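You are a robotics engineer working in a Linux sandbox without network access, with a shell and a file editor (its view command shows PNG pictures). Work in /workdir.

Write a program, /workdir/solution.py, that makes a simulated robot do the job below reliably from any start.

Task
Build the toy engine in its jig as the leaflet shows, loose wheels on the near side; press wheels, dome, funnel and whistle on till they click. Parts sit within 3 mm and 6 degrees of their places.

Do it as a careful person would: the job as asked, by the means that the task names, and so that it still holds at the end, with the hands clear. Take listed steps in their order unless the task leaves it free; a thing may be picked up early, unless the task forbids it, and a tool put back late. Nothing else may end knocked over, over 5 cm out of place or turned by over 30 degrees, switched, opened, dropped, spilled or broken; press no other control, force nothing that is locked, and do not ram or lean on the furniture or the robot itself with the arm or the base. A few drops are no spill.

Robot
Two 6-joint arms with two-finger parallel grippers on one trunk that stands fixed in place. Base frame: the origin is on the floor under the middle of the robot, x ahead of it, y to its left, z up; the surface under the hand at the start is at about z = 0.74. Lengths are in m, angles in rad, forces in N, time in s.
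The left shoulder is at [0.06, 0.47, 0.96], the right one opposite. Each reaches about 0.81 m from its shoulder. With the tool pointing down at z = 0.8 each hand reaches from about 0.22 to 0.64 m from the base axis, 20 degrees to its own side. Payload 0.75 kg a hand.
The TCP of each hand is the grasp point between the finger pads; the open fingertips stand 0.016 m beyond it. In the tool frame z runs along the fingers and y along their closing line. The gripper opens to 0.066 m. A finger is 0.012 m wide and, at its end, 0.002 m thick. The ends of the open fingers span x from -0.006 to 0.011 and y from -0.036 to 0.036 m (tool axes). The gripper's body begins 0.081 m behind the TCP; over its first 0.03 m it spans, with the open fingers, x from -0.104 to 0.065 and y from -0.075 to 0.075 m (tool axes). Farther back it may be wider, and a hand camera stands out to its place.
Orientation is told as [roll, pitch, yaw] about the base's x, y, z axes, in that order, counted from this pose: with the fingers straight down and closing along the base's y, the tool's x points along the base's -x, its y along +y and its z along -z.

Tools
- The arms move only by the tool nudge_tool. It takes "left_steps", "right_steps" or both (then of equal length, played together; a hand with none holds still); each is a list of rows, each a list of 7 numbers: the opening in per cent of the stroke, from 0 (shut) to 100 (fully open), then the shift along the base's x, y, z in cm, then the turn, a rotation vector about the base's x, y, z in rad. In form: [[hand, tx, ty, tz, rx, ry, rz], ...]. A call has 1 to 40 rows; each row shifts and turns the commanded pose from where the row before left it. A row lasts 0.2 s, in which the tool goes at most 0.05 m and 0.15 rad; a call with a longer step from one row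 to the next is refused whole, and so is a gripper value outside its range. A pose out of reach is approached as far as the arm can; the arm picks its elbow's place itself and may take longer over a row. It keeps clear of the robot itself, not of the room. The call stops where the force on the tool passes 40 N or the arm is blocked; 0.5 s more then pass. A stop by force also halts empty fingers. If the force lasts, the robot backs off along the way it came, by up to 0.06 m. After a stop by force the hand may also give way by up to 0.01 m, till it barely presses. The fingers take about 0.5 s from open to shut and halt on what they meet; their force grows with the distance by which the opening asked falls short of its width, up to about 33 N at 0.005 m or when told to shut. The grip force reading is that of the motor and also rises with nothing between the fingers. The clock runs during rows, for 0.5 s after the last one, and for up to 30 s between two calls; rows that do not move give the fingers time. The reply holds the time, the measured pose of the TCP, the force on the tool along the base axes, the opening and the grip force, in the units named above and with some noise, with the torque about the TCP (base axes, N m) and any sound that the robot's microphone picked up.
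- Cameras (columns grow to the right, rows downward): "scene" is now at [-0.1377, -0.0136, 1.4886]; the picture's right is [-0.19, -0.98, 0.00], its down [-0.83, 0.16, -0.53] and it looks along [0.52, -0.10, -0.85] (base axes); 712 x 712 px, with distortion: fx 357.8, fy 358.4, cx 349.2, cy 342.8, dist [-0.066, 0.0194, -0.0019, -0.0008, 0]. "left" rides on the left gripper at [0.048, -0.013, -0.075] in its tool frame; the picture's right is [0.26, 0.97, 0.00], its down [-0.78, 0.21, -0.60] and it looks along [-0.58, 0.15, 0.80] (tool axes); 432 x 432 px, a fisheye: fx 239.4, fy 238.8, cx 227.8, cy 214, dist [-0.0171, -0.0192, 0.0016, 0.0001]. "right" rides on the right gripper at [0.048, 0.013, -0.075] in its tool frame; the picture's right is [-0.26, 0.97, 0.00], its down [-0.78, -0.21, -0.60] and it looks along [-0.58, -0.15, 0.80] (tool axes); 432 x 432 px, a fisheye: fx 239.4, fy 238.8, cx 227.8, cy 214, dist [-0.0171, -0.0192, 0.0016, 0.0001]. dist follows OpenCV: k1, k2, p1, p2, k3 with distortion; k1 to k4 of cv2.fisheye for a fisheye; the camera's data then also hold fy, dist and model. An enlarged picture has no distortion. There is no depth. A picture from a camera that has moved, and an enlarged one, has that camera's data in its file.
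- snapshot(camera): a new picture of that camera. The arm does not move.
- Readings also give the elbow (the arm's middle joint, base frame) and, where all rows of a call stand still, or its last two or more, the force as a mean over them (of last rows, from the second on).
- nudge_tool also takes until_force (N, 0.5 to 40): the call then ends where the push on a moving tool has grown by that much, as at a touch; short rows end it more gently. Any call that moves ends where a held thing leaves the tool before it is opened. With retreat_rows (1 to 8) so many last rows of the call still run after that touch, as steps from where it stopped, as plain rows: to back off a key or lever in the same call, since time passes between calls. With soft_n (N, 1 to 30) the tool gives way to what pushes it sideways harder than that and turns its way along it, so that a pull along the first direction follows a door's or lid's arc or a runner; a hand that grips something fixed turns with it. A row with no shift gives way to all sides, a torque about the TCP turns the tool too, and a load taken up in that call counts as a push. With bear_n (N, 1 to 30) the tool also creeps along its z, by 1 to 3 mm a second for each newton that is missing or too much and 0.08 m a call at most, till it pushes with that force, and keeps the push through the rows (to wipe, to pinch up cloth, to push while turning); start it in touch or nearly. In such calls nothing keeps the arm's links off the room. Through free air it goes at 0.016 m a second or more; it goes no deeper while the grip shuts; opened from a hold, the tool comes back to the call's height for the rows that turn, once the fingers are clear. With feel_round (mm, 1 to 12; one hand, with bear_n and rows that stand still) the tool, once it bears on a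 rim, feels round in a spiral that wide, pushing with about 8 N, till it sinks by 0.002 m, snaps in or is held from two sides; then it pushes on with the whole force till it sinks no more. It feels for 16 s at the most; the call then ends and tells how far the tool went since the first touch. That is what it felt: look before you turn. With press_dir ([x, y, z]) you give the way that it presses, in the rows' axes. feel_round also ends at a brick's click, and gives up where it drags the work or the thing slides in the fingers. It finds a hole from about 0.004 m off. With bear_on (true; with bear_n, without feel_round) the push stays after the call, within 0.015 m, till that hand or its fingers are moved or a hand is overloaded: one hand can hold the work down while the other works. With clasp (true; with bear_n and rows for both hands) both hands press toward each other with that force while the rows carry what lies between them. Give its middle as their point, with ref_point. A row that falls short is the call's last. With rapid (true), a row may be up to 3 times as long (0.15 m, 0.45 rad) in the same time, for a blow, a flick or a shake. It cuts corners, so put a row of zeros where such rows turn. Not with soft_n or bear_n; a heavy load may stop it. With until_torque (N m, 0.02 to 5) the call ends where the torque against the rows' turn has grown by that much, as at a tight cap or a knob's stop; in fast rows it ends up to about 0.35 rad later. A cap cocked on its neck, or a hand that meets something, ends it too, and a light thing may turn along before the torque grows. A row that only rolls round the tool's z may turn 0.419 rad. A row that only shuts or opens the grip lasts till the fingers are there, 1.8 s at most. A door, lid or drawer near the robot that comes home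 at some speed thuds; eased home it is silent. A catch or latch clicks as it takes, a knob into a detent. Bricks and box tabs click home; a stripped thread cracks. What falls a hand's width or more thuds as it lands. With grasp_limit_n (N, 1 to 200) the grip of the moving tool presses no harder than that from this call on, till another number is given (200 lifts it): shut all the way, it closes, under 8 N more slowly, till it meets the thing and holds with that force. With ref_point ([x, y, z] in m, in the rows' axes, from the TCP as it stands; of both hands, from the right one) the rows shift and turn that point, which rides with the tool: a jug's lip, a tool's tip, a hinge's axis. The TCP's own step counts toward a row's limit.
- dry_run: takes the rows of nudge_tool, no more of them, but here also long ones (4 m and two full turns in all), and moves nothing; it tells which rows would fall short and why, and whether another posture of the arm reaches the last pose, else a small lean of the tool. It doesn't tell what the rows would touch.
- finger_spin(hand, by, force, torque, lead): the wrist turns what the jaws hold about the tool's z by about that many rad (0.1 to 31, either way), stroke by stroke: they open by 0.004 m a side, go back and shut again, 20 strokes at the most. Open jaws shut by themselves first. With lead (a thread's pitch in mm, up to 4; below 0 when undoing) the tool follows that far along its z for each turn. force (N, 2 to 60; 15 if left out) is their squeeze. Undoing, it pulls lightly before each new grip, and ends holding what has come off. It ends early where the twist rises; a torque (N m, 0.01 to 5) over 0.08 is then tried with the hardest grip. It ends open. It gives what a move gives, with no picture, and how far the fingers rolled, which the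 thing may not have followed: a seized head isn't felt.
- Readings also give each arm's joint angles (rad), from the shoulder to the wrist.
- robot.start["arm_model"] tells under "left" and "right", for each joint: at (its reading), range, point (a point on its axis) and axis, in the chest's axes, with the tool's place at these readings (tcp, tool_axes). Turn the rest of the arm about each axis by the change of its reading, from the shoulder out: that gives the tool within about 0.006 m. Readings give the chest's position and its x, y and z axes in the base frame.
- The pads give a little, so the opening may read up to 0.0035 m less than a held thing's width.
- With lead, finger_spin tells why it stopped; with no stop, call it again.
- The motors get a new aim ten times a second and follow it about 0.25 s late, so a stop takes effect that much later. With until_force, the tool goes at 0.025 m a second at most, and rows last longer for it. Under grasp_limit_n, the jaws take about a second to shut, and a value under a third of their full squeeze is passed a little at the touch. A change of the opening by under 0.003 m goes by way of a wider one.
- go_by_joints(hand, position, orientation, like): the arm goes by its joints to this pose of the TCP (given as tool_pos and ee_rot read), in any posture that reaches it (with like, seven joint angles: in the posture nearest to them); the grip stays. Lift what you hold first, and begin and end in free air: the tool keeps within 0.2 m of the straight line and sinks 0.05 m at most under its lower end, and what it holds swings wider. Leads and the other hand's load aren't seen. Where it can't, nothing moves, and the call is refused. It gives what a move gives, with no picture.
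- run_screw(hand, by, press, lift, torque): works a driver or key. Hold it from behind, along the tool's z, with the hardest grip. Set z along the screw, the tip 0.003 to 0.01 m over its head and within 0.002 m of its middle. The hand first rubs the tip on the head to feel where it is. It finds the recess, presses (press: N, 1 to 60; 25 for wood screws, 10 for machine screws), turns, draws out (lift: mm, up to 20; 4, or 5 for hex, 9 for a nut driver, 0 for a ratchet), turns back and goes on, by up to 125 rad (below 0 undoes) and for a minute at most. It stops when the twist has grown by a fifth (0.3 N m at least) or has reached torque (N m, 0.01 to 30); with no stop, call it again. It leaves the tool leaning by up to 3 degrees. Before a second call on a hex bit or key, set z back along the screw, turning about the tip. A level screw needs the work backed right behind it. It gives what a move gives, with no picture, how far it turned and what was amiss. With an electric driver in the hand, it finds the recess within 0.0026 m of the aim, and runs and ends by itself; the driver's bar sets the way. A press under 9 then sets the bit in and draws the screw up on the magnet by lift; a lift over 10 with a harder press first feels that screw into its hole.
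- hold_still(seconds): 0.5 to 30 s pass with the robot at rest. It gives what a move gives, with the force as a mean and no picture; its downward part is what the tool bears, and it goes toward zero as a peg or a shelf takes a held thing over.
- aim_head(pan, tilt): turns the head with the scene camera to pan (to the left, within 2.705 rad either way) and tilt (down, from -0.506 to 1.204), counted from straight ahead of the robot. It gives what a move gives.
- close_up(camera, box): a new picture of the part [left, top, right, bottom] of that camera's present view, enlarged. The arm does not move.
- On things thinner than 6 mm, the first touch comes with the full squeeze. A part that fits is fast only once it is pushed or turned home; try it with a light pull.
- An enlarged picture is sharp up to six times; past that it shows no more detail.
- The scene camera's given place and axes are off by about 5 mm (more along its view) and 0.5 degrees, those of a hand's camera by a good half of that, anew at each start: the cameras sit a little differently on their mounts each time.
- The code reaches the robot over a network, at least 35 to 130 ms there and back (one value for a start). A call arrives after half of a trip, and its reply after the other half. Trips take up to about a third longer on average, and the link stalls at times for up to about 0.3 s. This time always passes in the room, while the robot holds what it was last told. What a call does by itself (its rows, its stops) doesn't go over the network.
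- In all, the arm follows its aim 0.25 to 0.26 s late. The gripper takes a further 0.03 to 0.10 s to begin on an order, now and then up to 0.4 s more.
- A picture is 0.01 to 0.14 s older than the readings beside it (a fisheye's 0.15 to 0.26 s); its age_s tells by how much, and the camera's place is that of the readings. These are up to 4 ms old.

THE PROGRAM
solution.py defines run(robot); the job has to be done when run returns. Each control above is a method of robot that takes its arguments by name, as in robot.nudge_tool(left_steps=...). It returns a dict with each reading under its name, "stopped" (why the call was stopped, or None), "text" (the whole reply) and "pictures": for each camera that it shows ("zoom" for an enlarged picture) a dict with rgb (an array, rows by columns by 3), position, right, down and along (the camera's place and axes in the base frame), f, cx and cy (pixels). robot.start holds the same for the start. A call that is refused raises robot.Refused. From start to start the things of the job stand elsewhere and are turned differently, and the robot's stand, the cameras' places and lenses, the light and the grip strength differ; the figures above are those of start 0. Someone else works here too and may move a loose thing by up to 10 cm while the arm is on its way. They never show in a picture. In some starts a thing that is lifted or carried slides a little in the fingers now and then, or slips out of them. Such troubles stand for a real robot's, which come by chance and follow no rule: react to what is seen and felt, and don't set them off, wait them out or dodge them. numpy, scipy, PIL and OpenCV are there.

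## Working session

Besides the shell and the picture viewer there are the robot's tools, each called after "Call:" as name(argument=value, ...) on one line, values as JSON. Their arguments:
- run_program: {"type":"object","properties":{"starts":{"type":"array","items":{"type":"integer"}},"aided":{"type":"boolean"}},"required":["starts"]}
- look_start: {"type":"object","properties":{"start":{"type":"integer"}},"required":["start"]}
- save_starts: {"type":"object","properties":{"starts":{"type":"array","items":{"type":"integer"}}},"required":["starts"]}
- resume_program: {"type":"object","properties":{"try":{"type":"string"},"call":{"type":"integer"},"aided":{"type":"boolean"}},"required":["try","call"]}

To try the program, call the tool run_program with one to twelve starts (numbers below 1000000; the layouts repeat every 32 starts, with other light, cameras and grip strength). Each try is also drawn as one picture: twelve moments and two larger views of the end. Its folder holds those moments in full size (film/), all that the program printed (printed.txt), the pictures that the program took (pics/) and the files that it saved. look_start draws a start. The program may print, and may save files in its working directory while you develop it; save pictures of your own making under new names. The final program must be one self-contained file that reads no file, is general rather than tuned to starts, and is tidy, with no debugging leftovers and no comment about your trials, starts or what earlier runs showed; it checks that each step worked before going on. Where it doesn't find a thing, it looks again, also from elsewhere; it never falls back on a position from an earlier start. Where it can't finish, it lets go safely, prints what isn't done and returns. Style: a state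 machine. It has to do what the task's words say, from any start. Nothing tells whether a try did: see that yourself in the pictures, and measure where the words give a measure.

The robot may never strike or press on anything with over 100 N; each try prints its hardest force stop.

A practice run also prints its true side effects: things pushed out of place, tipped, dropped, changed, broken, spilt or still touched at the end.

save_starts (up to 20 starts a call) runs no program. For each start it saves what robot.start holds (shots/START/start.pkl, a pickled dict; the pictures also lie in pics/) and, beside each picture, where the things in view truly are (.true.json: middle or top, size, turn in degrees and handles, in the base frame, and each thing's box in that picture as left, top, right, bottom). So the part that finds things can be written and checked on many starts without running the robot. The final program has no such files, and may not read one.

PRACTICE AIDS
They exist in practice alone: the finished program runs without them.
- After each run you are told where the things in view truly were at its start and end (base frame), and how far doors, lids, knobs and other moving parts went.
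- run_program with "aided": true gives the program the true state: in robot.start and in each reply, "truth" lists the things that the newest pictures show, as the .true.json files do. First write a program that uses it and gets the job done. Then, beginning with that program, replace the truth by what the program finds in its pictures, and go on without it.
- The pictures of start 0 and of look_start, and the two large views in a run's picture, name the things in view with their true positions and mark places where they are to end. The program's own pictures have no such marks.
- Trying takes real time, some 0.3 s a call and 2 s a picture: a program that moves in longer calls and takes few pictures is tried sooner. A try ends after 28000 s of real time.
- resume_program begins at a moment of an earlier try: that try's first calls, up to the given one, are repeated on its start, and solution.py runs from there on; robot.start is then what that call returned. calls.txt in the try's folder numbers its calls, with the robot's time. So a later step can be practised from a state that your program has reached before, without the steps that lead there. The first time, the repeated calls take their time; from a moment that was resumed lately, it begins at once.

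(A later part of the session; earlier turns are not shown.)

```bash
cd /workdir; cat src/e_arm.py src/f_world.py
```

```text
# ----------------------------------------------------------------------------- arms

SHOULDERS = {"left": np.array([0.06, 0.47, 0.96]), "right": np.array([0.06, -0.47, 0.96])}
UPPER_ARM, CRANK, FOREARM, HAND_LENGTH = 0.30586, 0.1961, 0.2999, 0.1998
JOINT_RANGE = np.array([(-1.75, 1.75), (-1.7, 1.21), (0.2, 3.0), (-2.2, 2.2), (0.13, 2.17), (-3.0, 3.0)]).T
JOINT_SIGNS = {"left": np.array([-1, 1, 1, -1, 1, -1]), "right": np.ones(6)}
COMPLIANCE = np.array([2.9, 2.9, 2.1, 4.0, 4.0, 4.0]) * 1e-3
REVERSAL_DOUBTS = np.array([3.0, 0.7, 1.5, 5.0, 5.0, 5.0]) * 1e-3
DOWN = np.diag([-1.0, 1.0, -1.0])
CAMERA_MOUNTS = {hand: pose((0.0481, -side * 0.0127, -0.0745), rot(Z * -side * 0.2588) @ rot(Y * -0.6395) @ rot(Z * np.pi / 2))
                 for hand, side in zip(HANDS, (1, -1))}


def about_y(angle):
    c, s = np.cos(angle), np.sin(angle)
    return np.array([[c, 0, s], [0, 1, 0], [-s, 0, c]])


def about_z(angle):
    c, s = np.cos(angle), np.sin(angle)
    return np.array([[c, -s, 0], [s, c, 0], [0, 0, 1]])


def links(hand, q):
    """The tool's pose, and a point on each joint's axis with its direction."""
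    waist = about_z(q[0])
    forearm = waist @ about_y(q[1] + q[2])
    rolled = forearm @ about_z(q[3])
    tool = rolled @ about_y(q[4]) @ about_z(q[5])
    shoulder = SHOULDERS[hand]
    elbow = shoulder + waist @ about_y(q[1] + CRANK)[:, 2] * UPPER_ARM
    wrist = elbow + forearm[:, 2] * FOREARM
    return (pose(wrist + tool[:, 2] * HAND_LENGTH, tool), np.array([shoulder, shoulder, elbow, elbow, wrist, wrist]),
            np.array([Z, waist[:, 1], waist[:, 1], forearm[:, 2], rolled[:, 1], tool[:, 2]]))


def forward(hand, q):
    return links(hand, q)[0]


def inverse(hand, tools):
    """The joint angles for tool poses, with the elbow up and the wrist unflipped; NaN out of reach."""
    x, y, z = np.moveaxis(tools[..., :3, 3] - tools[..., :3, 2] * HAND_LENGTH - SHOULDERS[hand], -1, 0)
    cosine = (x * x + y * y + z * z - UPPER_ARM ** 2 - FOREARM ** 2) / (2 * UPPER_ARM * FOREARM)
    waist, bend = np.arctan2(y, x), np.arccos(np.where(np.abs(cosine) < 1, cosine, np.nan))
    lean = np.arctan2(np.hypot(x, y), z) - np.arctan2(FOREARM * np.sin(bend), UPPER_ARM + FOREARM * cosine)
    c, s, cp, sp = np.cos(waist), np.sin(waist), np.cos(lean + bend), np.sin(lean + bend)
    forearm = np.array([[c * cp, s * cp, -sp], [-s, c, 0 * c], [c * sp, s * sp, cp]])
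    m = np.einsum("ij...,...jk->ik...", forearm, tools[..., :3, :3])
    return np.stack([waist, lean - CRANK, bend + CRANK, np.arctan2(m[1, 2], m[0, 2]),
                     np.arccos(m[2, 2].clip(-1, 1)), np.arctan2(m[2, 1], -m[2, 0])], -1)


def jacobian(hand, q, point=(0, 0, 0)):
    """How a point of the tool shifts and turns with each joint."""
    tool, points, axes = links(hand, q)
    return np.c_[np.cross(axes, apply(tool, point) - points), axes].T


def sag_and_friction(hand, q):
    """How far each joint hangs past its aim, and how far it trails its aim when it turns."""
    tool, points, axes = links(hand, q)
    centres = np.array([(points[1] + points[2]) / 2, (points[2] + points[4]) / 2, points[4] + 0.08 * tool[:3, 2]])
    weights = np.array([[0, 0, 0], [7.8, 5.9, 8.8], [0, 5.9, 8.8], [0, 0, 8.8], [0, 0, 8.8], [0, 0, 0]])
    torques = np.einsum("jm,jmk,jk->j", weights, np.cross(centres - points[:, None], -Z), axes)
    return (torques * COMPLIANCE,
            np.array([2.3, 1.2, 4.5, 2.8, 2.5, 3.5]) * 1e-3 + np.abs(torques) * (0, 1.6e-3, 0, 0, 0, 0))


class Calibration:
    """How the hands and their cameras truly lie, as learnt from pictures of the jig and the fingers.

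    The world is the frame in which the jig stands where the head camera put it. The unknowns are
    the robot's place in it and, for each arm, its foot, its joints' offsets and its camera's mount."""

    DOUBTS = np.r_[0.01, 0.01, 0.001, 0.001, 0.001, 0.01,
                   np.tile(np.r_[[0.001] * 6, 0.014, 0.012, 0.014, 0.04, 0.03, 0.03, 0.002, 0.002, 0.0035, [0.004] * 3], 2)]
    NOISE = np.diag([0.25 * MM] * 3 + [0.0012] * 3) ** 2

    def __init__(self, pivot):
        self.pivot, self.sightings, self.mounts = pivot, [], []
        self.errors, self.covariance = np.zeros(len(self.DOUBTS)), np.diag(self.DOUBTS ** 2)

    @staticmethod
    def columns(hand, group):
        first = 6 + 18 * HANDS.index(hand) + 6 * ("foot", "joints", "mount").index(group)
        return slice(first, first + 6)

    def base(self, hand):
        return motion(self.errors[:6] + self.errors[self.columns(hand, "foot")], self.pivot)

    def mount(self, hand):
        return stepped(CAMERA_MOUNTS[hand], self.errors[self.columns(hand, "mount")])

    def tool(self, hand, q):
        return self.base(hand) @ forward(hand, q + self.errors[self.columns(hand, "joints")])

    def joints(self, hand, tools):
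        return inverse(hand, inv(self.base(hand)) @ tools) - self.errors[self.columns(hand, "joints")]

    def camera(self, hand, q):
        """The camera's pose, and how it shifts and turns with each unknown."""
        tool, points, axes = links(hand, q + self.errors[self.columns(hand, "joints")])
        camera, turn = tool @ self.mount(hand), tool[:3, :3]
        slopes = np.zeros((6, len(self.errors)))
        slopes[:, :6] = np.eye(6)
        slopes[:3, 3:6] = np.cross(np.eye(3), camera[:3, 3] - self.pivot).T
        slopes[:, self.columns(hand, "foot")] = slopes[:, :6]
        slopes[:, self.columns(hand, "joints")] = np.c_[np.cross(axes, camera[:3, 3] - points), axes].T
        slopes[:, self.columns(hand, "mount")] = np.kron(np.eye(2), turn)
        return self.base(hand) @ camera, slopes

    def camera_doubt(self, hand, q):
        slopes = self.camera(hand, q)[1]
        return slopes @ self.covariance @ slopes.T + self.NOISE

    def add_sighting(self, hand, q, camera, covariance):
        self.sightings.append((hand, q, camera, np.linalg.inv(covariance + self.NOISE)))
        self.solve()

    def add_mount(self, hand, mount, covariance):
        self.mounts.append((hand, mount, np.linalg.inv(covariance + self.NOISE * 2)))
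        self.solve()

    def solve(self):
        """Least squares over all that was seen; what disagrees with the rest counts for less."""
        for attempt in range(3):
            rows = []
            for hand, q, seen, trust in self.sightings:
                camera, slopes = self.camera(hand, q)
                rows.append((slopes, difference(seen, camera), trust))
            for hand, seen, trust in self.mounts:
                rows.append((np.eye(len(self.errors))[self.columns(hand, "mount")], difference(seen, self.mount(hand)), trust))
            information = np.diag(self.DOUBTS ** -2.0)
            pull = -information @ self.errors
            for slopes, miss, trust in rows:
                extra = slopes @ self.covariance @ slopes.T
                weight = 1 / (1 + miss @ np.linalg.solve(np.linalg.inv(trust) + extra, miss) / 30)
                information = information + weight * slopes.T @ trust @ slopes
                pull = pull + weight * slopes.T @ trust @ miss
            self.errors = self.errors + np.linalg.solve(information, pull)
        self.covariance = np.linalg.inv(information)


class Trouble(Exception):
    """A step did not work."""


class Link:
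    """The robot, with its latest readings and the sounds heard since they were last asked for."""

    def __init__(self, robot):
        self.robot, self.readings, self.sounds = robot, dict(robot.start), []

    def call(self, control, **arguments):
        try:
            reply = getattr(self.robot, control)(**arguments)
        except self.robot.Refused as refusal:
            raise Trouble(f"{control} was refused: {refusal}") from refusal
        self.readings.update(reply)
        self.sounds += [line for line in reply["text"].splitlines() if line.startswith("heard")]
        return reply

    def clicked(self):
        sounds, self.sounds = self.sounds, []
        return any(word in sound for sound in sounds for word in ("snap", "click"))


def tolerance(x, y, z, turn):
    """Tolerances from millimetres along the axes and an angle about each."""
    return np.array([x * MM, y * MM, z * MM, turn, turn, turn])


class Arm:
    """Moves one hand along true poses in the world, making up for its joints' sag and friction.

    goal is where the joints are being steered to, and aim is what the motors are told for that."""

    def __init__(self, link, hand, calibration):
        self.link, self.hand, self.calibration = link, hand, calibration
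        self.opening, self.sides = FULL_GAP, np.zeros(6)
        self.read()
        self.anchor()

    def read(self):
        """Takes the joints' angles from their own coarse readings and from the finer pose of the tool."""
        readings = self.link.readings
        angles = np.array(readings[self.hand + "_joint angles"])[[0, 1, 3, 4, 5, 6]] * JOINT_SIGNS[self.hand]
        roll, pitch, yaw = readings[self.hand + "_ee_rot"]
        tool = pose(readings[self.hand + "_tool_pos"], about_z(yaw) @ about_y(pitch) @ rot(X * roll) @ DOWN)
        weights = np.repeat([6.0, 0.5], 3)
        rows = np.r_[jacobian(self.hand, angles) * weights[:, None], np.eye(6)]
        miss = np.r_[difference(tool, forward(self.hand, angles)) * weights, np.zeros(6)]
        self.q = angles + np.linalg.lstsq(rows, miss, rcond=None)[0]
        self.gap = readings[self.hand + "_finger_gap"]

    def anchor(self):
        """Infers the motors' aim from where the joints have come to rest in free air."""
        sag, friction = sag_and_friction(self.hand, self.q)
        self.goal, self.aim = self.q, self.q - sag + self.sides * friction

    @property
    def tool(self):
        return self.calibration.tool(self.hand, self.q)

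    def reach(self, tools):
        """The joint angles for tool poses; NaN where they are out of range."""
        q = self.calibration.joints(self.hand, tools)
        return np.where(((q > JOINT_RANGE[0]) & (q < JOINT_RANGE[1])).all(-1, keepdims=True), q, np.nan)

    def follow(self, path, **options):
        """Goes through the joint angles of a path, a row each."""
        if not np.isfinite(path).all():
            raise Trouble(f"a pose is out of the {self.hand} arm's reach")
        rows = []
        for q in path:
            turning = ((q - self.goal) * self.sides > 0) | (np.abs(q - self.goal) > 0.001)
            self.sides, self.goal = np.where(turning, np.sign(q - self.goal), self.sides), np.where(turning, q, self.goal)
            sag, friction = sag_and_friction(self.hand, self.goal)
            before, self.aim = self.aim, self.goal - sag + self.sides * friction
            step = difference(forward(self.hand, self.aim), forward(self.hand, before))
            rows.append([100 * float(np.clip(self.opening / FULL_GAP, 0, 1))] + (step * (100, 100, 100, 1, 1, 1)).tolist())
        for first_row in range(0, len(rows), 40):
            reply = self.link.call("nudge_tool", **{self.hand + "_steps": rows[first_row:first_row + 40]}, **options)
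            self.read()
            if reply["stopped"]:
                self.sides = np.zeros(6)
                self.anchor()
                raise Trouble(f"the {self.hand} arm was stopped: {reply['stopped']}")

    def swing(self, *goals):
        """Moves through free air, straight through the joints' angles from goal to goal."""
        self.anchor()
        knots = np.array([self.q, *goals])
        path = np.concatenate([np.linspace(a, b, 16, endpoint=False) for a, b in zip(knots, knots[1:])] + [knots[-1:]])
        poses = [forward(self.hand, q) for q in path]
        steps = np.array([difference(b, a) for a, b in zip(poses, poses[1:])])
        rows = np.r_[0, np.cumsum(np.linalg.norm(steps / np.repeat([0.032, 0.11], 3), axis=1))]
        marks = np.r_[0.4, np.arange(1.2, rows[-1] - 1.0, 1.0), rows[-1] - np.array([1.0, 0.4, 0.1, 0])]
        marks = np.unique(marks.clip(min(0.1, rows[-1]), rows[-1]))
        self.follow(np.stack([np.interp(marks, rows, column) for column in path.T], 1))

    def glide(self, target, stride=0.015):
        """Takes the tool straight to a pose through free air, easing in at the end."""
        self.anchor()
        step = difference(target, self.tool)
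        count = int(np.ceil(max(norm(step[:3]) / stride, norm(step[3:]) / 0.08, 1e-6)))
        shares = np.arange(1, count + 1) / count if count < 3 else np.r_[np.arange(1, count), count - 0.3, count] / count
        self.follow(self.calibration.joints(self.hand, np.array([stepped(self.tool, step * share) for share in shares])), soft_n=30)

    def shift(self, vector, stride=0.015):
        self.glide(shifted(self.tool, vector), stride)

    def miss(self, target, point):
        """How far a point of the tool has to shift, and the tool to turn, to get to the target."""
        return difference(target @ pose(point), self.tool @ pose(point))

    def steer(self, miss, point, tolerances, onward=np.zeros(3)):
        """Takes away a miss while going onward. A joint that has to turn back for the miss is used the least."""
        slopes = jacobian(self.hand, self.q, point)
        stride, scaled, doubts = np.linalg.solve(slopes, np.r_[onward, 0, 0, 0]), slopes / tolerances[:, None], np.full(6, 0.008)
        for _ in range(2):
            step = stride + np.linalg.solve(scaled.T @ scaled + np.diag(doubts ** -2.0), scaled.T @ (miss / tolerances))
            doubts = np.where((step * self.sides < 0) & (np.abs(stride) < 0.002), REVERSAL_DOUBTS, 0.008)
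        self.follow(np.linspace(self.goal, self.goal + step, 2 + int(norm(onward) / 0.005))[1:], soft_n=30)

    def settle(self, target, tolerances, point=np.zeros(3), tries=6):
        """Corrects the tool's pose till each part of its miss is within the tolerances."""
        for _ in range(tries):
            miss = self.miss(target, point)
            excess = np.abs(miss / tolerances).max()
            if excess < 1:
                return
            self.steer(miss, point, tolerances * 0.5 / max(1, excess / 2))

    def advance(self, target, point, way, end, stride, patience):
        """Goes along a way till the target is no farther than end. Tells whether nothing held the tool up.

        It gives up once the tool has fallen behind by patience, which presses with about a newton a millimetre."""
        behind, miss = 0.0, self.miss(target, point)
        while (left := miss[:3] @ way) > end + 0.4 * MM:
            onward = min(stride, max(left - end, 1 * MM))
            self.steer(0.7 * (miss - np.r_[way * left, 0, 0, 0]), point, tolerance(0.3, 0.3, 0.3, 0.004), way * onward)
            miss = self.miss(target, point)
            lost = onward - (left - miss[:3] @ way)
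            behind = behind + lost if lost > 0.3 * onward else 0.0
            if behind > patience:
                return False
        return True

    def bear(self, force, point):
        """Loads the joints so that a point of the tool presses with a force on what it rests against."""
        goal = self.q + COMPLIANCE * (jacobian(self.hand, self.q, point)[:3].T @ force)
        self.follow(np.linspace(self.goal, goal, 4)[1:], soft_n=30)

    def relax(self):
        self.bear(np.zeros(3), np.zeros(3))

    def set_gap(self, opening, grip=200):
        self.opening = opening
        self.follow([self.goal] * 4, grasp_limit_n=grip)


# ----------------------------------------------------------------------------- the table

class Thing:
    """One part, where it is believed to be; once it is on the engine, with the step that put it there."""

    def __init__(self, kind, place):
        self.kind, self.pose, self.step, self.clicked, self.relays = kind, place, None, False, 0

    @property
    def bodies(self):
        return self.kind.bodies(self.pose)

    @property
    def middle(self):
        return apply(self.pose, self.kind.middle)

    @property
    def upright(self):
        return (abs(self.pose[2, 2]) if self.kind.flips else self.pose[2, 2]) > 0.95


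class World:
    """The jig, the leaflet and the parts that have been found."""

    def __init__(self):
        self.jig, self.leaflet, self.things = None, None, []

    def fixtures(self):
        leaflet = [] if self.leaflet is None else [Body(LEAFLET, self.leaflet, "white")]
        return [Body(STAND, np.eye(4), "black")] + leaflet

    def engine(self, without=None):
        return [Body(JIG, self.jig, "wood")] + [body for thing in self.things if thing.step and thing is not without
                                                for body in thing.bodies]

    def engine_before(self, step):
        """The engine as it will stand when a step's turn has come."""
        return [Body(JIG, self.jig, "wood")] + [body for done in STEPS[:STEPS.index(step)] for body in done.kind.bodies(self.jig @ done.place)]

    def part_of(self, step):
        return next((thing for thing in self.things if thing.step is step), None)

    def axle_of(self, wheel_step):
        return self.part_of(next(step for step in STEPS if step.kind is AXLE and step.y == wheel_step.y))

    def lacks(self, step):
        return self.part_of(step) is None

    def loose_things(self):
        return [thing for thing in self.things if not thing.step]

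    def loose(self, without=None):
        return [body for thing in self.loose_things() if thing is not without for body in thing.bodies]

    def bodies(self, without=None):
        return self.fixtures() + self.engine(without) + self.loose(without)

    def missing(self):
        """The kinds of the parts that have not been found, one entry a part."""
        return list((Counter(step.kind for step in STEPS) - Counter(thing.kind for thing in self.things)).elements())

    def mat_points(self):
        return self.jig[:3, 3] + np.mgrid[-0.2:0.2:0.008, -0.55:0.55:0.008, 0:1].reshape(3, -1).T


class Ground:
    """Views from one eye, laid flat on a stretch of the table, in which parts are found by their colours."""

    STEP = 1.5 * MM

    def __init__(self, views, low, high, known):
        self.views, self.eye, self.low = views, views[0].eye, np.asarray(low, float)
        rows, columns = np.mgrid[low[0]:high[0]:self.STEP, low[1]:high[1]:self.STEP]
        grid = np.stack([rows, columns, np.full(rows.shape, TABLE)], -1)
        self.open = np.zeros(rows.shape, np.uint8)
        self.chances = {colour: np.zeros(rows.shape, np.float32) for colour in COLOURS[1:]}
        for view in views:
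            pixels = view.project(grid)
            fresh = view.shows(pixels, 2) & (self.open == 0)
            self.open[fresh] = 1
            for colour, chance in self.chances.items():
                chance[fresh] = sample(view.chance(colour), pixels[fresh])
        self.guesses = {}
        self.cover(known)

    def cells(self, points):
        """The column and row on which the eye sees each point."""
        drop = np.maximum(self.eye[2] - points[:, 2:], 0.01)
        return ((self.eye + (points - self.eye) * (self.eye[2] - TABLE) / drop)[:, :2] - self.low)[:, ::-1] / self.STEP

    def paint(self, canvas, body, value, origin=(0, 0)):
        for corners in body.shape.corners:
            outline = cv2.convexHull(((self.cells(apply(body.pose, corners)) - origin) * 8).round().astype(np.int32))
            cv2.fillConvexPoly(canvas, outline, value, shift=3)

    def cover(self, bodies):
        """Leaves out what these bodies hide."""
        hidden = np.zeros_like(self.open)
        for body in bodies:
            self.paint(hidden, body, 1)
        self.open &= 1 - cv2.dilate(hidden, np.ones((3, 3), np.uint8))

    def hidden(self, thing):
        """Whether most of a part would not show."""
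        mask = np.zeros_like(self.open)
        for body in thing.bodies:
            self.paint(mask, body, 1)
        return (mask & self.open).sum() <= 0.5 * mask.sum()

    def patches(self, colour):
        mask = cv2.morphologyEx((self.chances[colour] > 0.5) * self.open, cv2.MORPH_OPEN, np.ones((3, 3), np.uint8))
        return [tuple(stats) for stats in cv2.connectedComponentsWithStats(mask)[2][1:] if 35 < stats[4] < 30000]

    def fit(self, kind, place, patch):
        """Slides the part's silhouette over a patch. Gives the area explained, its share of the whole, and the pose."""
        cells = self.cells(apply(place, kind.corners))
        origin = np.floor(cells.min(0)) - 4
        labels = np.zeros((np.ceil(cells.max(0)) + 5 - origin).astype(int)[::-1], np.uint8)
        for label, body in enumerate(kind.bodies(place), 1):
            self.paint(labels, body, label, origin)
        around = cv2.dilate(labels, np.ones((7, 7), np.uint8)).astype(bool) & (labels == 0)
        margin = np.maximum(np.array(labels.shape[::-1]) - patch[2:4], 0) + 5
        corner, size = np.array(patch[:2]) - margin, np.array(patch[2:4]) + 2 * margin

        def window(image):
            return cv2.warpAffine(image, np.c_[np.eye(2), -corner], tuple(map(int, size)), flags=cv2.INTER_NEAREST)

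        def slide(image, template):
            return cv2.matchTemplate(image, template.astype(np.float32), cv2.TM_CCORR)

        seen = window(self.open).astype(np.float32)
        gain = -slide(seen * window(self.chances[kind.colour]), around)
        for label, (_, colour) in enumerate(kind.pieces, 1):
            gain += slide(seen * (1.7 * window(self.chances[colour]) - 0.7), labels == label)
        _, best, _, at = cv2.minMaxLoc(gain)
        share = best / max(slide(seen, labels > 0)[at[::-1]], 0.5 * np.count_nonzero(labels))
        nearer = 1 - kind.height / 2 / (self.eye[2] - TABLE)
        return best, share, shifted(place, np.r_[(corner + at - origin)[::-1] * self.STEP * nearer, 0])

    def guess(self, kind, patch, fallen):
        if (kind, patch, fallen) not in self.guesses:
            centre = np.r_[self.low + (np.array(patch[:2]) + np.array(patch[2:4]) / 2)[::-1] * self.STEP, TABLE]
            centre[:2] += (self.eye - centre)[:2] * kind.height / 2 / (self.eye[2] - TABLE)
            count = 6 if kind is CAB else 30 if kind is PLATE else 12
            turns = [(0, [0] if kind.round else np.arange(count) * 2 * np.pi / kind.turns / count)]
            turns += [(rest, np.arange(24) * np.pi / 12) for rest in range(1, len(kind.rests) if fallen else 0)]
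            fits = [self.fit(kind, pose(centre, rot(Z * yaw)) @ kind.rests[rest], patch) for rest, yaws in turns for yaw in yaws]
            self.guesses[kind, patch, fallen] = self.fit(kind, max(fits, key=lambda fit: fit[0])[2], patch)
        return self.guesses[kind, patch, fallen]

    def match(self, thing, hiders):
        views = [view for view in self.views if view.shows(view.project(thing.middle), -20)]
        return Match(views or self.views, thing.bodies, hiders, thing.middle, spread_of((3 * MM, 3 * MM, 0), (0, 0, 0.1)))

    def confirms(self, thing, hiders):
        """Whether a part still lies where it was."""
        match = self.match(thing, hiders)
        return match.score > 0.62 and np.abs(match.amounts).max() < 2.5

    def find(self, kinds, hiders, fallen=False):
        """The parts of these kinds that show, best explained first, each confirmed by its edges."""
        kinds, found, refused = list(kinds), [], set()
        while True:
            guesses = [(*self.guess(kind, patch, fallen), kind, patch) for kind in dict.fromkeys(kinds)
                       for patch in self.patches(kind.colour) if (kind, patch) not in refused]
            guesses = [guess for guess in guesses if guess[1] > 0.3]
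            if not guesses:
                return found
            _, _, place, kind, patch = max(guesses, key=lambda guess: guess[0] * guess[1])
            thing = Thing(kind, place)
            match = self.match(thing, hiders + [body for other in found for body in other.bodies])
            if match.score < 0.62:
                refused.add((kind, patch))
                continue
            thing.pose = match.motion @ place
            found.append(thing)
            kinds.remove(kind)
            self.cover(thing.bodies)
```

```bash
cd /workdir; cat src/h_eyes.py src/j_job.py; cat dev/dbg.py dev/mk.py
```

```text
# ----------------------------------------------------------------------------- seeing

class Bore:
    """A wheel seen so closely that it hides everything but what shows through its hole."""

    colour = "red"

    def __init__(self, place):
        self.pose = place

    def hides(self, eye, points, skin=0):
        eye, points = apply(inv(self.pose), eye), apply(inv(self.pose), points)
        crossings = [eye + (points - eye) * ((depth - eye[2]) / (points - eye)[:, 2:]).clip(0, 1) for depth in (0.7 * MM, 11.3 * MM)]
        return np.linalg.norm(np.array(crossings)[..., :2], axis=-1).max(0) > 4.15 * MM


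class Eyes:
    """Keeps the world up to date with the head camera and the hands' cameras."""

    def __init__(self, link, world):
        self.link, self.world, self.mats = link, world, {}

    def head_view(self):
        view = View(self.link.call("snapshot", camera="scene")["pictures"]["scene"])
        view.balance(self.world.mat_points())
        return view

    def enlarged(self, camera, whole, point, radius):
        """A camera's enlarged view of a ball about a point."""
        half = np.clip(whole.focal[0] * radius / norm(point - whole.eye), 36, whole.size.min() / 2)
        u, v = whole.project(point).clip(half, whole.size - half)
        box = [int(u - half), int(v - half), int(u + half), int(v + half)]
        view = View(self.link.call("close_up", camera=camera, box=box)["pictures"]["zoom"])
        view.pose, view.mat, view.fingers = whole.pose @ inv(whole.given) @ view.pose, whole.mat, whole.fingers
        if camera == "scene":
            view.balance(self.world.mat_points(), whole.mat)
        return view

    def find_jig(self):
        """Finds the jig and the leaflet behind it. Tells whether the jig was there."""
        world, ahead = self.world, 0.7 * self.link.readings["head pan, tilt"][0]
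        world.jig = pose((0.48, ahead, TABLE))
        whole = self.head_view()
        for offset in (0, 0.08, -0.08, 0.18, -0.18):
            world.jig = pose((0.48, ahead + offset, TABLE))
            world.jig = Match([whole], world.engine(), [], world.jig[:3, 3], spread_of((0.05, 0.05, 0), (0, 0, 0.03))).motion @ world.jig
            close = self.enlarged("scene", whole, world.jig[:3, 3] + Z * 0.05, 0.19)
            match = Match([close], world.engine(), [], world.jig[:3, 3], spread_of((0.005, 0.005, 0), (0, 0, 0.02)))
            if match.score > 0.6:
                world.jig = match.motion @ world.jig
                break
        else:
            return False
        guesses = [shifted(world.jig, np.array([x, y, 0])) for x in (0.2, 0.3) for y in (-0.07, 0.07)]
        matches = [(Match([whole], [Body(LEAFLET, guess, "white")], world.engine(), guess[:3, 3],
                          spread_of((0.04, 0.04, 0), (0, 0, 0.15))), guess) for guess in guesses]
        match, guess = max(matches, key=lambda pair: pair[0].score)
        world.leaflet = match.motion @ guess
        return True

    def survey(self, fallen):
        """Checks each loose part with the head camera, and looks for those that are not where they were."""
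        world, whole, jig = self.world, self.head_view(), self.world.jig[:3, 3]
        views = [self.enlarged("scene", whole, np.array([x, jig[1] + y, TABLE]), radius)
                 for x, radius in ((0.63, 0.25), (0.36, 0.26)) for y in (0, 0.38, -0.38)]
        ground = Ground(views, jig[:2] - (0.245, 0.62), jig[:2] + (0.37, 0.62), world.fixtures() + world.engine())
        unseen = [thing for thing in world.loose_things() if ground.hidden(thing)]
        gone = [thing for thing in world.loose_things() if thing not in unseen and not ground.confirms(thing, world.bodies(thing))]
        world.things = [thing for thing in world.things if thing not in gone + unseen]
        ground.cover(world.loose())
        for thing in ground.find(world.missing(), world.bodies(), fallen):
            thing.relays = max([other.relays for other in gone if other.kind is thing.kind], default=0)
            world.things.append(thing)
        for thing in unseen:
            if thing.kind in world.missing() and all(norm(thing.middle - other.middle) > 0.02 for other in world.things):
                world.things.append(thing)

    def hand_view(self, arm):
        self.link.call("hold_still", seconds=0.5)
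        arm.read()
        view = View(self.link.call("snapshot", camera=arm.hand)["pictures"][arm.hand])
        view.ride(arm)
        view.balance(self.world.mat_points(), self.mats.get(arm.hand))
        self.mats[arm.hand] = view.mat
        return view

    def sight_engine(self, arm, view, without=None):
        """Matches the engine and learns from it. Gives the motion from where it is believed to be to where it is seen."""
        doubt = 2 * arm.calibration.camera_doubt(arm.hand, arm.q) + np.diag(np.repeat([0.8 * MM, 0.003], 3) ** 2)
        match = Match([view], self.world.engine(without), view.fingers + self.world.loose() + (without.bodies if without else []),
                      view.eye, np.linalg.cholesky(doubt))
        if match.score < 0.55 or match.count < 40:
            return None
        seen = inv(match.motion) @ view.pose
        arm.calibration.add_sighting(arm.hand, arm.q, seen, match.covariance)
        view.ride(arm)
        return view.pose @ inv(seen)

    @staticmethod
    def sight_fingers(arm, view):
        """Learns the camera's mount from how it sees the fingers."""
        view.pose = arm.calibration.mount(arm.hand)
        match = Match([view], finger_bodies(np.eye(4), arm.gap), [], view.eye, spread_of(3 * MM, 0.005))
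        if match.score > 0.6:
            arm.calibration.add_mount(arm.hand, inv(match.motion) @ view.pose, match.covariance)

    def locate(self, view, thing, spread, least=0.62):
        """Matches a part where it is believed to be. Tells whether it was there."""
        match = Match([view], thing.bodies, view.fingers + self.world.bodies(thing), thing.middle, spread)
        if match.score < least or match.count < 15:
            return False
        thing.pose = match.motion @ thing.pose
        return True

    def locate_loose(self, arm, view, thing, shift, turn):
        height = np.sqrt(arm.calibration.camera_doubt(arm.hand, arm.q)[2, 2] + (0.5 * MM) ** 2)
        return self.locate(view, thing, spread_of((shift, shift, height), (0, 0, 0 if thing.kind.round and thing.upright else turn)))

    def search(self, view, point, radius, kinds, fallen, without=None):
        """The parts of some kinds that a hand's view shows about a point, beside those that are known."""
        known = view.fingers + self.world.bodies(without)
        return Ground([view], point[:2] - radius, point[:2] + radius, known).find(kinds, known, fallen)

    def sight_held(self, view, load):
        """Matches the part in the fingers and learns how it is held. Tells whether it was there."""
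        tool, place = load.arm.tool, load.place
        for slide, swing in ((1.5 * MM, 0.03), (5 * MM, 0.2)):
            spread = np.kron(np.eye(2), tool[:3, :3]) @ spread_of((slide, 0.7 * MM, slide), (0.02, swing, 0.02))
            match = Match([view], load.thing.kind.bodies(place), view.fingers + self.world.bodies(load.thing),
                          apply(tool, (PAD_MIDDLE, 0, FINGERTIP - 3 * MM)), spread)
            if match.score > 0.65:
                load.hold = inv(match.motion @ place) @ tool
                return True
        return False

    def sight_axle(self, view, axle, pieces, tilt):
        """Matches an axle in its slot, where it tips over the chassis' far edge. Tells whether it was there."""
        motions = np.array([[0.6 * MM, 0, 0, 0, 0, 0], [tilt * 0.015, 0, 0, 0, tilt, 0], [0, 0.4 * MM, 0, 0, 0, 0],
                            [0, 0, 0, 0, 0, 0.01], [0, 0, 0.2 * MM, 0, 0, 0]]).T
        match = Match([view], axle.bodies[pieces], view.fingers + self.world.bodies(axle),
                      apply(self.world.jig, (0.02, axle.step.y, 0.028)), np.kron(np.eye(2), self.world.jig[:3, :3]) @ motions, plain=True)
        if match.score > 0.45:
            axle.pose = match.motion @ axle.pose
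        return match.score > 0.45

    def sight_through_wheel(self, load, axle):
        """Matches the held wheel's hole and the axle's end that shows in it. Tells whether that end was there."""
        view = self.enlarged(load.arm.hand, self.hand_view(load.arm), apply(load.place, WHEEL.middle), 0.013)
        hole = Match([view], [Body(WHEEL_FACE, load.place, "red")], [], load.place[:3, 3], spread_of(0.6 * MM, 0), plain=True)
        if hole.score > 0.5:
            load.hold = inv(hole.motion @ load.place) @ load.arm.tool
        end = Match([view], axle.bodies[1:], [Bore(load.place)], apply(axle.pose, Z * AXLE.height),
                    spread_of((0.2 * MM, 0.8 * MM, 1.2 * MM), 0), plain=True)
        if end.score > 0.45:
            axle.pose = end.motion @ axle.pose
        return end.score > 0.45


# ----------------------------------------------------------------------------- the job

class Job:
    """The state machine: each state does one thing, checks it, and returns the next state."""

    SETBACKS_A_STEP = 8

    def __init__(self, robot):
        self.link, self.world = Link(robot), World()
        calibration = Calibration(np.array([0.48, 0, TABLE + 0.04]))
        self.arms = [Arm(self.link, hand, calibration) for hand in HANDS]
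        self.eyes = Eyes(self.link, self.world)
        self.hands = Hands(self.link, self.eyes, self.arms, self.world)
        self.plan, self.setbacks = None, Counter()

    @property
    def step(self):
        return next(filter(self.world.lacks, STEPS), None)

    def unpressed(self):
        return [thing for thing in self.world.things if thing.step and thing.kind in (WHEEL, *CAPS) and not thing.clicked]

    def run(self, state):
        while state:
            try:
                state = state()
            except Trouble as trouble:
                print(f"Setback: {trouble}.")
                self.setbacks[self.step] += 1
                state = self.recover if self.setbacks[self.step] <= self.SETBACKS_A_STEP else self.give_up

    def start(self):
        for arm in self.arms:
            arm.swing(arm.reach(PARKING[arm.hand]))
        if not self.eyes.find_jig():
            return self.give_up
        self.eyes.survey(fallen=False)
        return self.calibrate

    def calibrate(self):
        for arm in self.arms[::-1]:
            if arm not in self.hands.calibrated:
                self.hands.calibrate(arm)
        self.hands.sweep(fallen=False)
        return self.choose

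    def choose(self):
        step = self.step
        if self.unpressed() and not any(map(self.world.lacks, STEPS[:6])):
            return self.press
        if step is None:
            return self.finish
        self.plan = (plan_ahead(self.world, self.arms, step) if step is STEPS[0] or step.kind is PLATE else None) or plan_step(self.world, self.arms, step)
        if not self.plan:
            raise Trouble(f"there is no way to fit {step}")
        return self.pick

    def pick(self):
        if not self.hands.grasp(self.plan.thing, self.plan.pick):
            return self.choose
        if self.plan.raked:
            return self.rake
        self.hands.withdraw()
        return self.fit if self.plan.step else self.set_down

    def set_down(self):
        self.hands.set_down(self.plan.put)
        return self.choose

    def rake(self):
        self.hands.rake(self.plan)
        return self.survey

    def fit(self):
        (self.hands.thread if self.plan.step.kind is WHEEL else self.hands.fit)(self.plan.step, self.plan.put)
        return self.inspect

    def inspect(self):
        self.hands.inspect(self.plan.thing)
        return self.choose

    def press(self):
        thing = self.unpressed()[0]
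        self.hands.pinch(thing, 12, 9)
        if not thing.clicked:
            raise Trouble(f"{thing.step} did not click")
        return self.choose

    def survey(self):
        self.hands.park()
        self.eyes.survey(fallen=True)
        self.hands.sweep(fallen=True)
        return self.choose

    def recover(self):
        self.hands.withdraw()
        return self.survey

    def finish(self):
        self.hands.park()
        print("The engine is built.")

    def give_up(self):
        print("Not done.")


def run(robot):
    job = Job(robot)
    job.run(job.start)

import pickle,time,sys,traceback,os,io
from PIL import Image
np.set_printoptions(precision=2,suppress=True,linewidth=200)
_out=open('o.txt','w'); _n=[0]; _J=[None]; _calls=[0]; _t0=time.time()
def P(*a): print('%4.0f'%(_J[0].link.readings.get('clock',0) if _J[0] else 0),*a,file=_out,flush=True)
def mm(v): return np.round(np.asarray(v)*1e3,1)
_vi=View.__init__
def _view(self,p): _vi(self,p); self.rgb=np.asarray(p['rgb']); self.picture=p; _n[0]+=1; self.number=_n[0]
View.__init__=_view
_mi=Match.__init__; _last=[None]
def _match(self,views,bodies,hiders,pivot,spread,plain=False):
    _mi(self,views,bodies,hiders,pivot,spread,plain); v=views[0]; _last[0]=self
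    if v.fingers:
        o=Outline(v,bodies,hiders,self.motion); v.drawn=getattr(v,'drawn',[])+[(v.project(apply(self.motion,o.points)),o.rim,self.score)]
        s=648/v.rgb.shape[1]; im=cv2.resize(v.rgb,None,fx=s,fy=s,interpolation=cv2.INTER_CUBIC)
        for k,(uv,rim,sc) in enumerate(v.drawn[-4:]):
            col=[(0,255,0),(255,0,255),(0,255,255),(255,255,0)][k%4]
            for u,w in uv: cv2.circle(im,(int(((u+.5)*s-.5)*16),int(((w+.5)*s-.5)*16)),11,col,-1,cv2.LINE_AA,4)
            cv2.putText(im,'%.2f'%sc,(5,60+20*k),0,.6,col,2)
        Image.fromarray(im).save('v%03d.jpg'%v.number,quality=85)
Match.__init__=_match
def wrapm(cls,name,after):
    f=getattr(cls,name)
    def g(self,*a,**k):
        pre=after.__defaults__[0](self,*a,**k) if after.__defaults__ else None
        r=f(self,*a,**k); after(self,r,a,k,*([pre] if after.__defaults__ else [])); return r
    setattr(cls,name,g)
def sc(): m=_last[0]; return 'v%d %.2f/%d'%(m.views[0].number,m.score,m.count)
def _hv(self,v,a,k):
    w=self.world; arm=a[0]
    pickle.dump(dict(picture=v.picture,pose=v.pose,mat=v.mat,tool=arm.tool,gap=arm.gap,hand=arm.hand,jig=w.jig,leaflet=w.leaflet,hold=_J[0].hands.load and (w.things.index(_J[0].hands.load.thing),_J[0].hands.load.hold),
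        things=[(t.kind.name,t.pose,t.step and STEPS.index(t.step)) for t in w.things]),open('v%03d.pkl'%v.number,'wb'))
if os.environ.get('KEEP',globals().get('KEEP')): wrapm(Eyes,'hand_view',_hv)
wrapm(Eyes,'sight_engine',lambda s,r,a,k: P('  engine',sc(),'none' if r is None else mm(apply(r,s.world.jig[:3,3]+Z*.07)-s.world.jig[:3,3]-Z*.07)))
wrapm(Eyes,'locate',lambda s,r,a,k,pre=lambda s,v,t,*a:t.pose: P('  locate',a[1].kind.name,sc(),r,mm(difference(a[1].pose,pre))))
wrapm(Eyes,'sight_held',lambda s,r,a,k,pre=lambda s,v,l:l.hold: P('  held',sc(),r,mm(difference(inv(a[1].hold),inv(pre))),'gap',mm(a[1].arm.gap)))
wrapm(Eyes,'sight_axle',lambda s,r,a,k: P('  axle',sc(),r,'tip',mm(apply(inv(s.world.jig)@a[1].pose,Z*.066)),'tilt %.1f'%np.degrees(np.arcsin(a[1].pose[2,2]))))
wrapm(Eyes,'sight_through_wheel',lambda s,r,a,k: P('  bore',sc(),r,'tip in wheel',mm(apply(inv(a[0].place)@a[1].pose,Z*.066)),'in jig',mm(apply(inv(s.world.jig)@a[1].pose,Z*.066))))
wrapm(Eyes,'search',lambda s,r,a,k: P('  search v%d'%a[0].number,[(t.kind.name,mm(t.middle).round()) for t in r]))
wrapm(Eyes,'survey',lambda s,r,a,k: (P('  survey missing',[x.name for x in s.world.missing()],'fallen',[(t.kind.name,mm(t.middle).round()) for t in s.world.loose_things() if not t.upright]),
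   os.path.exists('world.pkl') or pickle.dump((s.world.jig,s.world.leaflet,[(t.kind.name,t.pose) for t in s.world.things]),open('world.pkl','wb'))))
wrapm(Arm,'advance',lambda s,r,a,k,pre=lambda *a:_calls[0]: _calls[0]>pre and P('  adv',r,'n',_calls[0]-pre,'end',mm(a[3]),'miss',mm(s.miss(a[0],a[1])),'lag',mm(s.tool[:3,3]-s.calibration.tool(s.hand,s.goal)[:3,3])))
wrapm(Arm,'settle',lambda s,r,a,k,pre=lambda *a,**k:_calls[0]: P('  settle n',_calls[0]-pre,mm(s.miss(a[0],a[2]))))
wrapm(Arm,'bear',lambda s,r,a,k,pre=lambda s,f,p:apply(s.tool,p): norm(a[0])>0 and P('  bear',a[0],'moved',mm(apply(s.tool,a[1])-pre),'F',s.link.readings[s.hand+'_force']))
wrapm(Arm,'set_gap',lambda s,r,a,k: P('  gap',mm(a[0]),'->',mm(s.gap)))
_lc=Link.call
def _call(self,control,**a):
    try: r=_lc(self,control,**a)
    finally: _calls[0]+=1
    extra=[l for l in r['text'].splitlines() if not l.startswith(('clock','left_','right_','chest','head','left joints allow','right joints allow'))]
    if control not in ('snapshot','close_up') and extra: P('  #%d'%_calls[0],control,' | '.join(extra)[:260])
    return r
Link.call=_call
_shared={}
def _refs():
    d={('kind',k.name):k for k in {s.kind for s in STEPS}}; d.update({('step',i):s for i,s in enumerate(STEPS)}); return d
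class _Pk(pickle.Pickler):
    def persistent_id(s,o):
        if o is s.robot: return 'robot'
        if isinstance(o,Kind): return ('kind',o.name)
        if isinstance(o,Step): return ('step',STEPS.index(o))
        if isinstance(o,type) and globals().get(o.__name__) is o and o.__module__==Job.__module__: return ('class',o.__name__)
def save(job,state):
    keep={k:job.link.readings.pop(k) for k in ('pictures','truth','arm_model') if k in job.link.readings}
    with open('s%04d.pkl'%_calls[0],'wb') as f: p=_Pk(f); p.robot=job.link.robot; p.dump((job,state,_calls[0],_n[0]))
    job.link.readings.update(keep)
def restore(robot,path):
    u=type('U',(pickle.Unpickler,),dict(persistent_load=lambda s,k: robot if k=='robot' else globals()[k[1]] if k[0]=='class' else _refs()[tuple(k)]))(open(path,'rb'))
    job,state,_calls[0],_n[0]=u.load(); job.link.readings.update(robot.start); _J[0]=job; return job,state
def lean(c): return round(np.degrees(np.arccos(-c.tool[2,2])))
def true(job,name='',near=None):
    t=job.link.readings.get('truth',[]); t=t.get('things',[]) if isinstance(t,dict) else t
    return [(x['name'][-8:],x['centre'],x.get('tilt'),x.get('yaw')) for x in t if name in x['name'] and (near is None or norm(np.array(x['centre'])-near)<.05)]
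STOP=[lambda job,name:False]; HALT=[False]
class Halt(Exception): pass
def _state(name):
    f=getattr(Job,name)
    def g(self):
        _J[0]=self
        if name in ('choose','fit','press','recover','pick'): save(self,name)
        if STOP[0](self,name) or HALT[0] and name=='recover': raise Halt()
        P(name.upper(),'call',_calls[0],'real %.0f'%(time.time()-_t0)) if name!='choose' else 0
        t=time.time()
        try: r=f(self)
        except Trouble as e: P('TROUBLE',e); raise
        if name=='choose' and r==self.pick:
            p=self.plan; P(f'PLAN s{_calls[0]} [{self.step}] {p.thing.kind.name} at {mm(p.thing.middle[:2]).round()} {p.pick.arm.hand} lean {lean(p.pick)}>{lean(p.put)} w {mm(p.pick.grasp.width)} cost {p.pick.cost:.1f}+{p.put.cost:.1f}','FIT' if p.step else 'RAKE' if p.raked else f'to {mm(p.put.place[:2,3]).round()}','%.0fs'%(time.time()-t))
        return r
    setattr(Job,name,g)
for _s in [k for k,v in vars(Job).items() if callable(v) and v.__code__.co_argcount==1 and k not in('unpressed','unfinished')]: _state(_s)
RESUME=[None]
def run(robot):
    try:
        if RESUME[0]: job,state=restore(robot,RESUME[0]); state=getattr(job,state)
        else: job=Job(robot); state=job.start
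        job.run(state)
    except Halt: P('HALT')
    except Exception: P(traceback.format_exc()); print('CRASH')
    P('END calls',_calls[0],'views',_n[0],'real %.0f'%(time.time()-_t0),'cpu %.0f'%time.process_time())
"""mk.py [halt] [keep] [stop=N] [resume=run/call] [x=file]"""
import sys,glob
a=dict((x.split('=',1)+[''])[:2] for x in sys.argv[1:])
s=''.join(open(f).read() for f in sorted(glob.glob('/workdir/src/*.py')))
if 'clean' not in a:
    s+='\nKEEP=%r\n'%('keep' in a)+open('/workdir/dev/dbg.py').read()
    if 'halt' in a: s+='HALT[0]=True\n'
    if 'stop' in a: s+=f'STOP[0]=lambda job,name: name=="choose" and job.step is not None and STEPS.index(job.step)>={a["stop"]} and not job.unpressed()\n'
    if 'resume' in a: r,c=a['resume'].split('/'); s+=f'RESUME[0]="/workdir/runs/{r}/s{int(c):04d}.pkl"\n'
    if 'x' in a: s+=open('/workdir/dev/'+a['x']).read()
open('/workdir/solution.py','w').write(s.rstrip('\n')+'\n'); compile(s,'solution.py','exec'); print(len(s.splitlines()),'lines')
```

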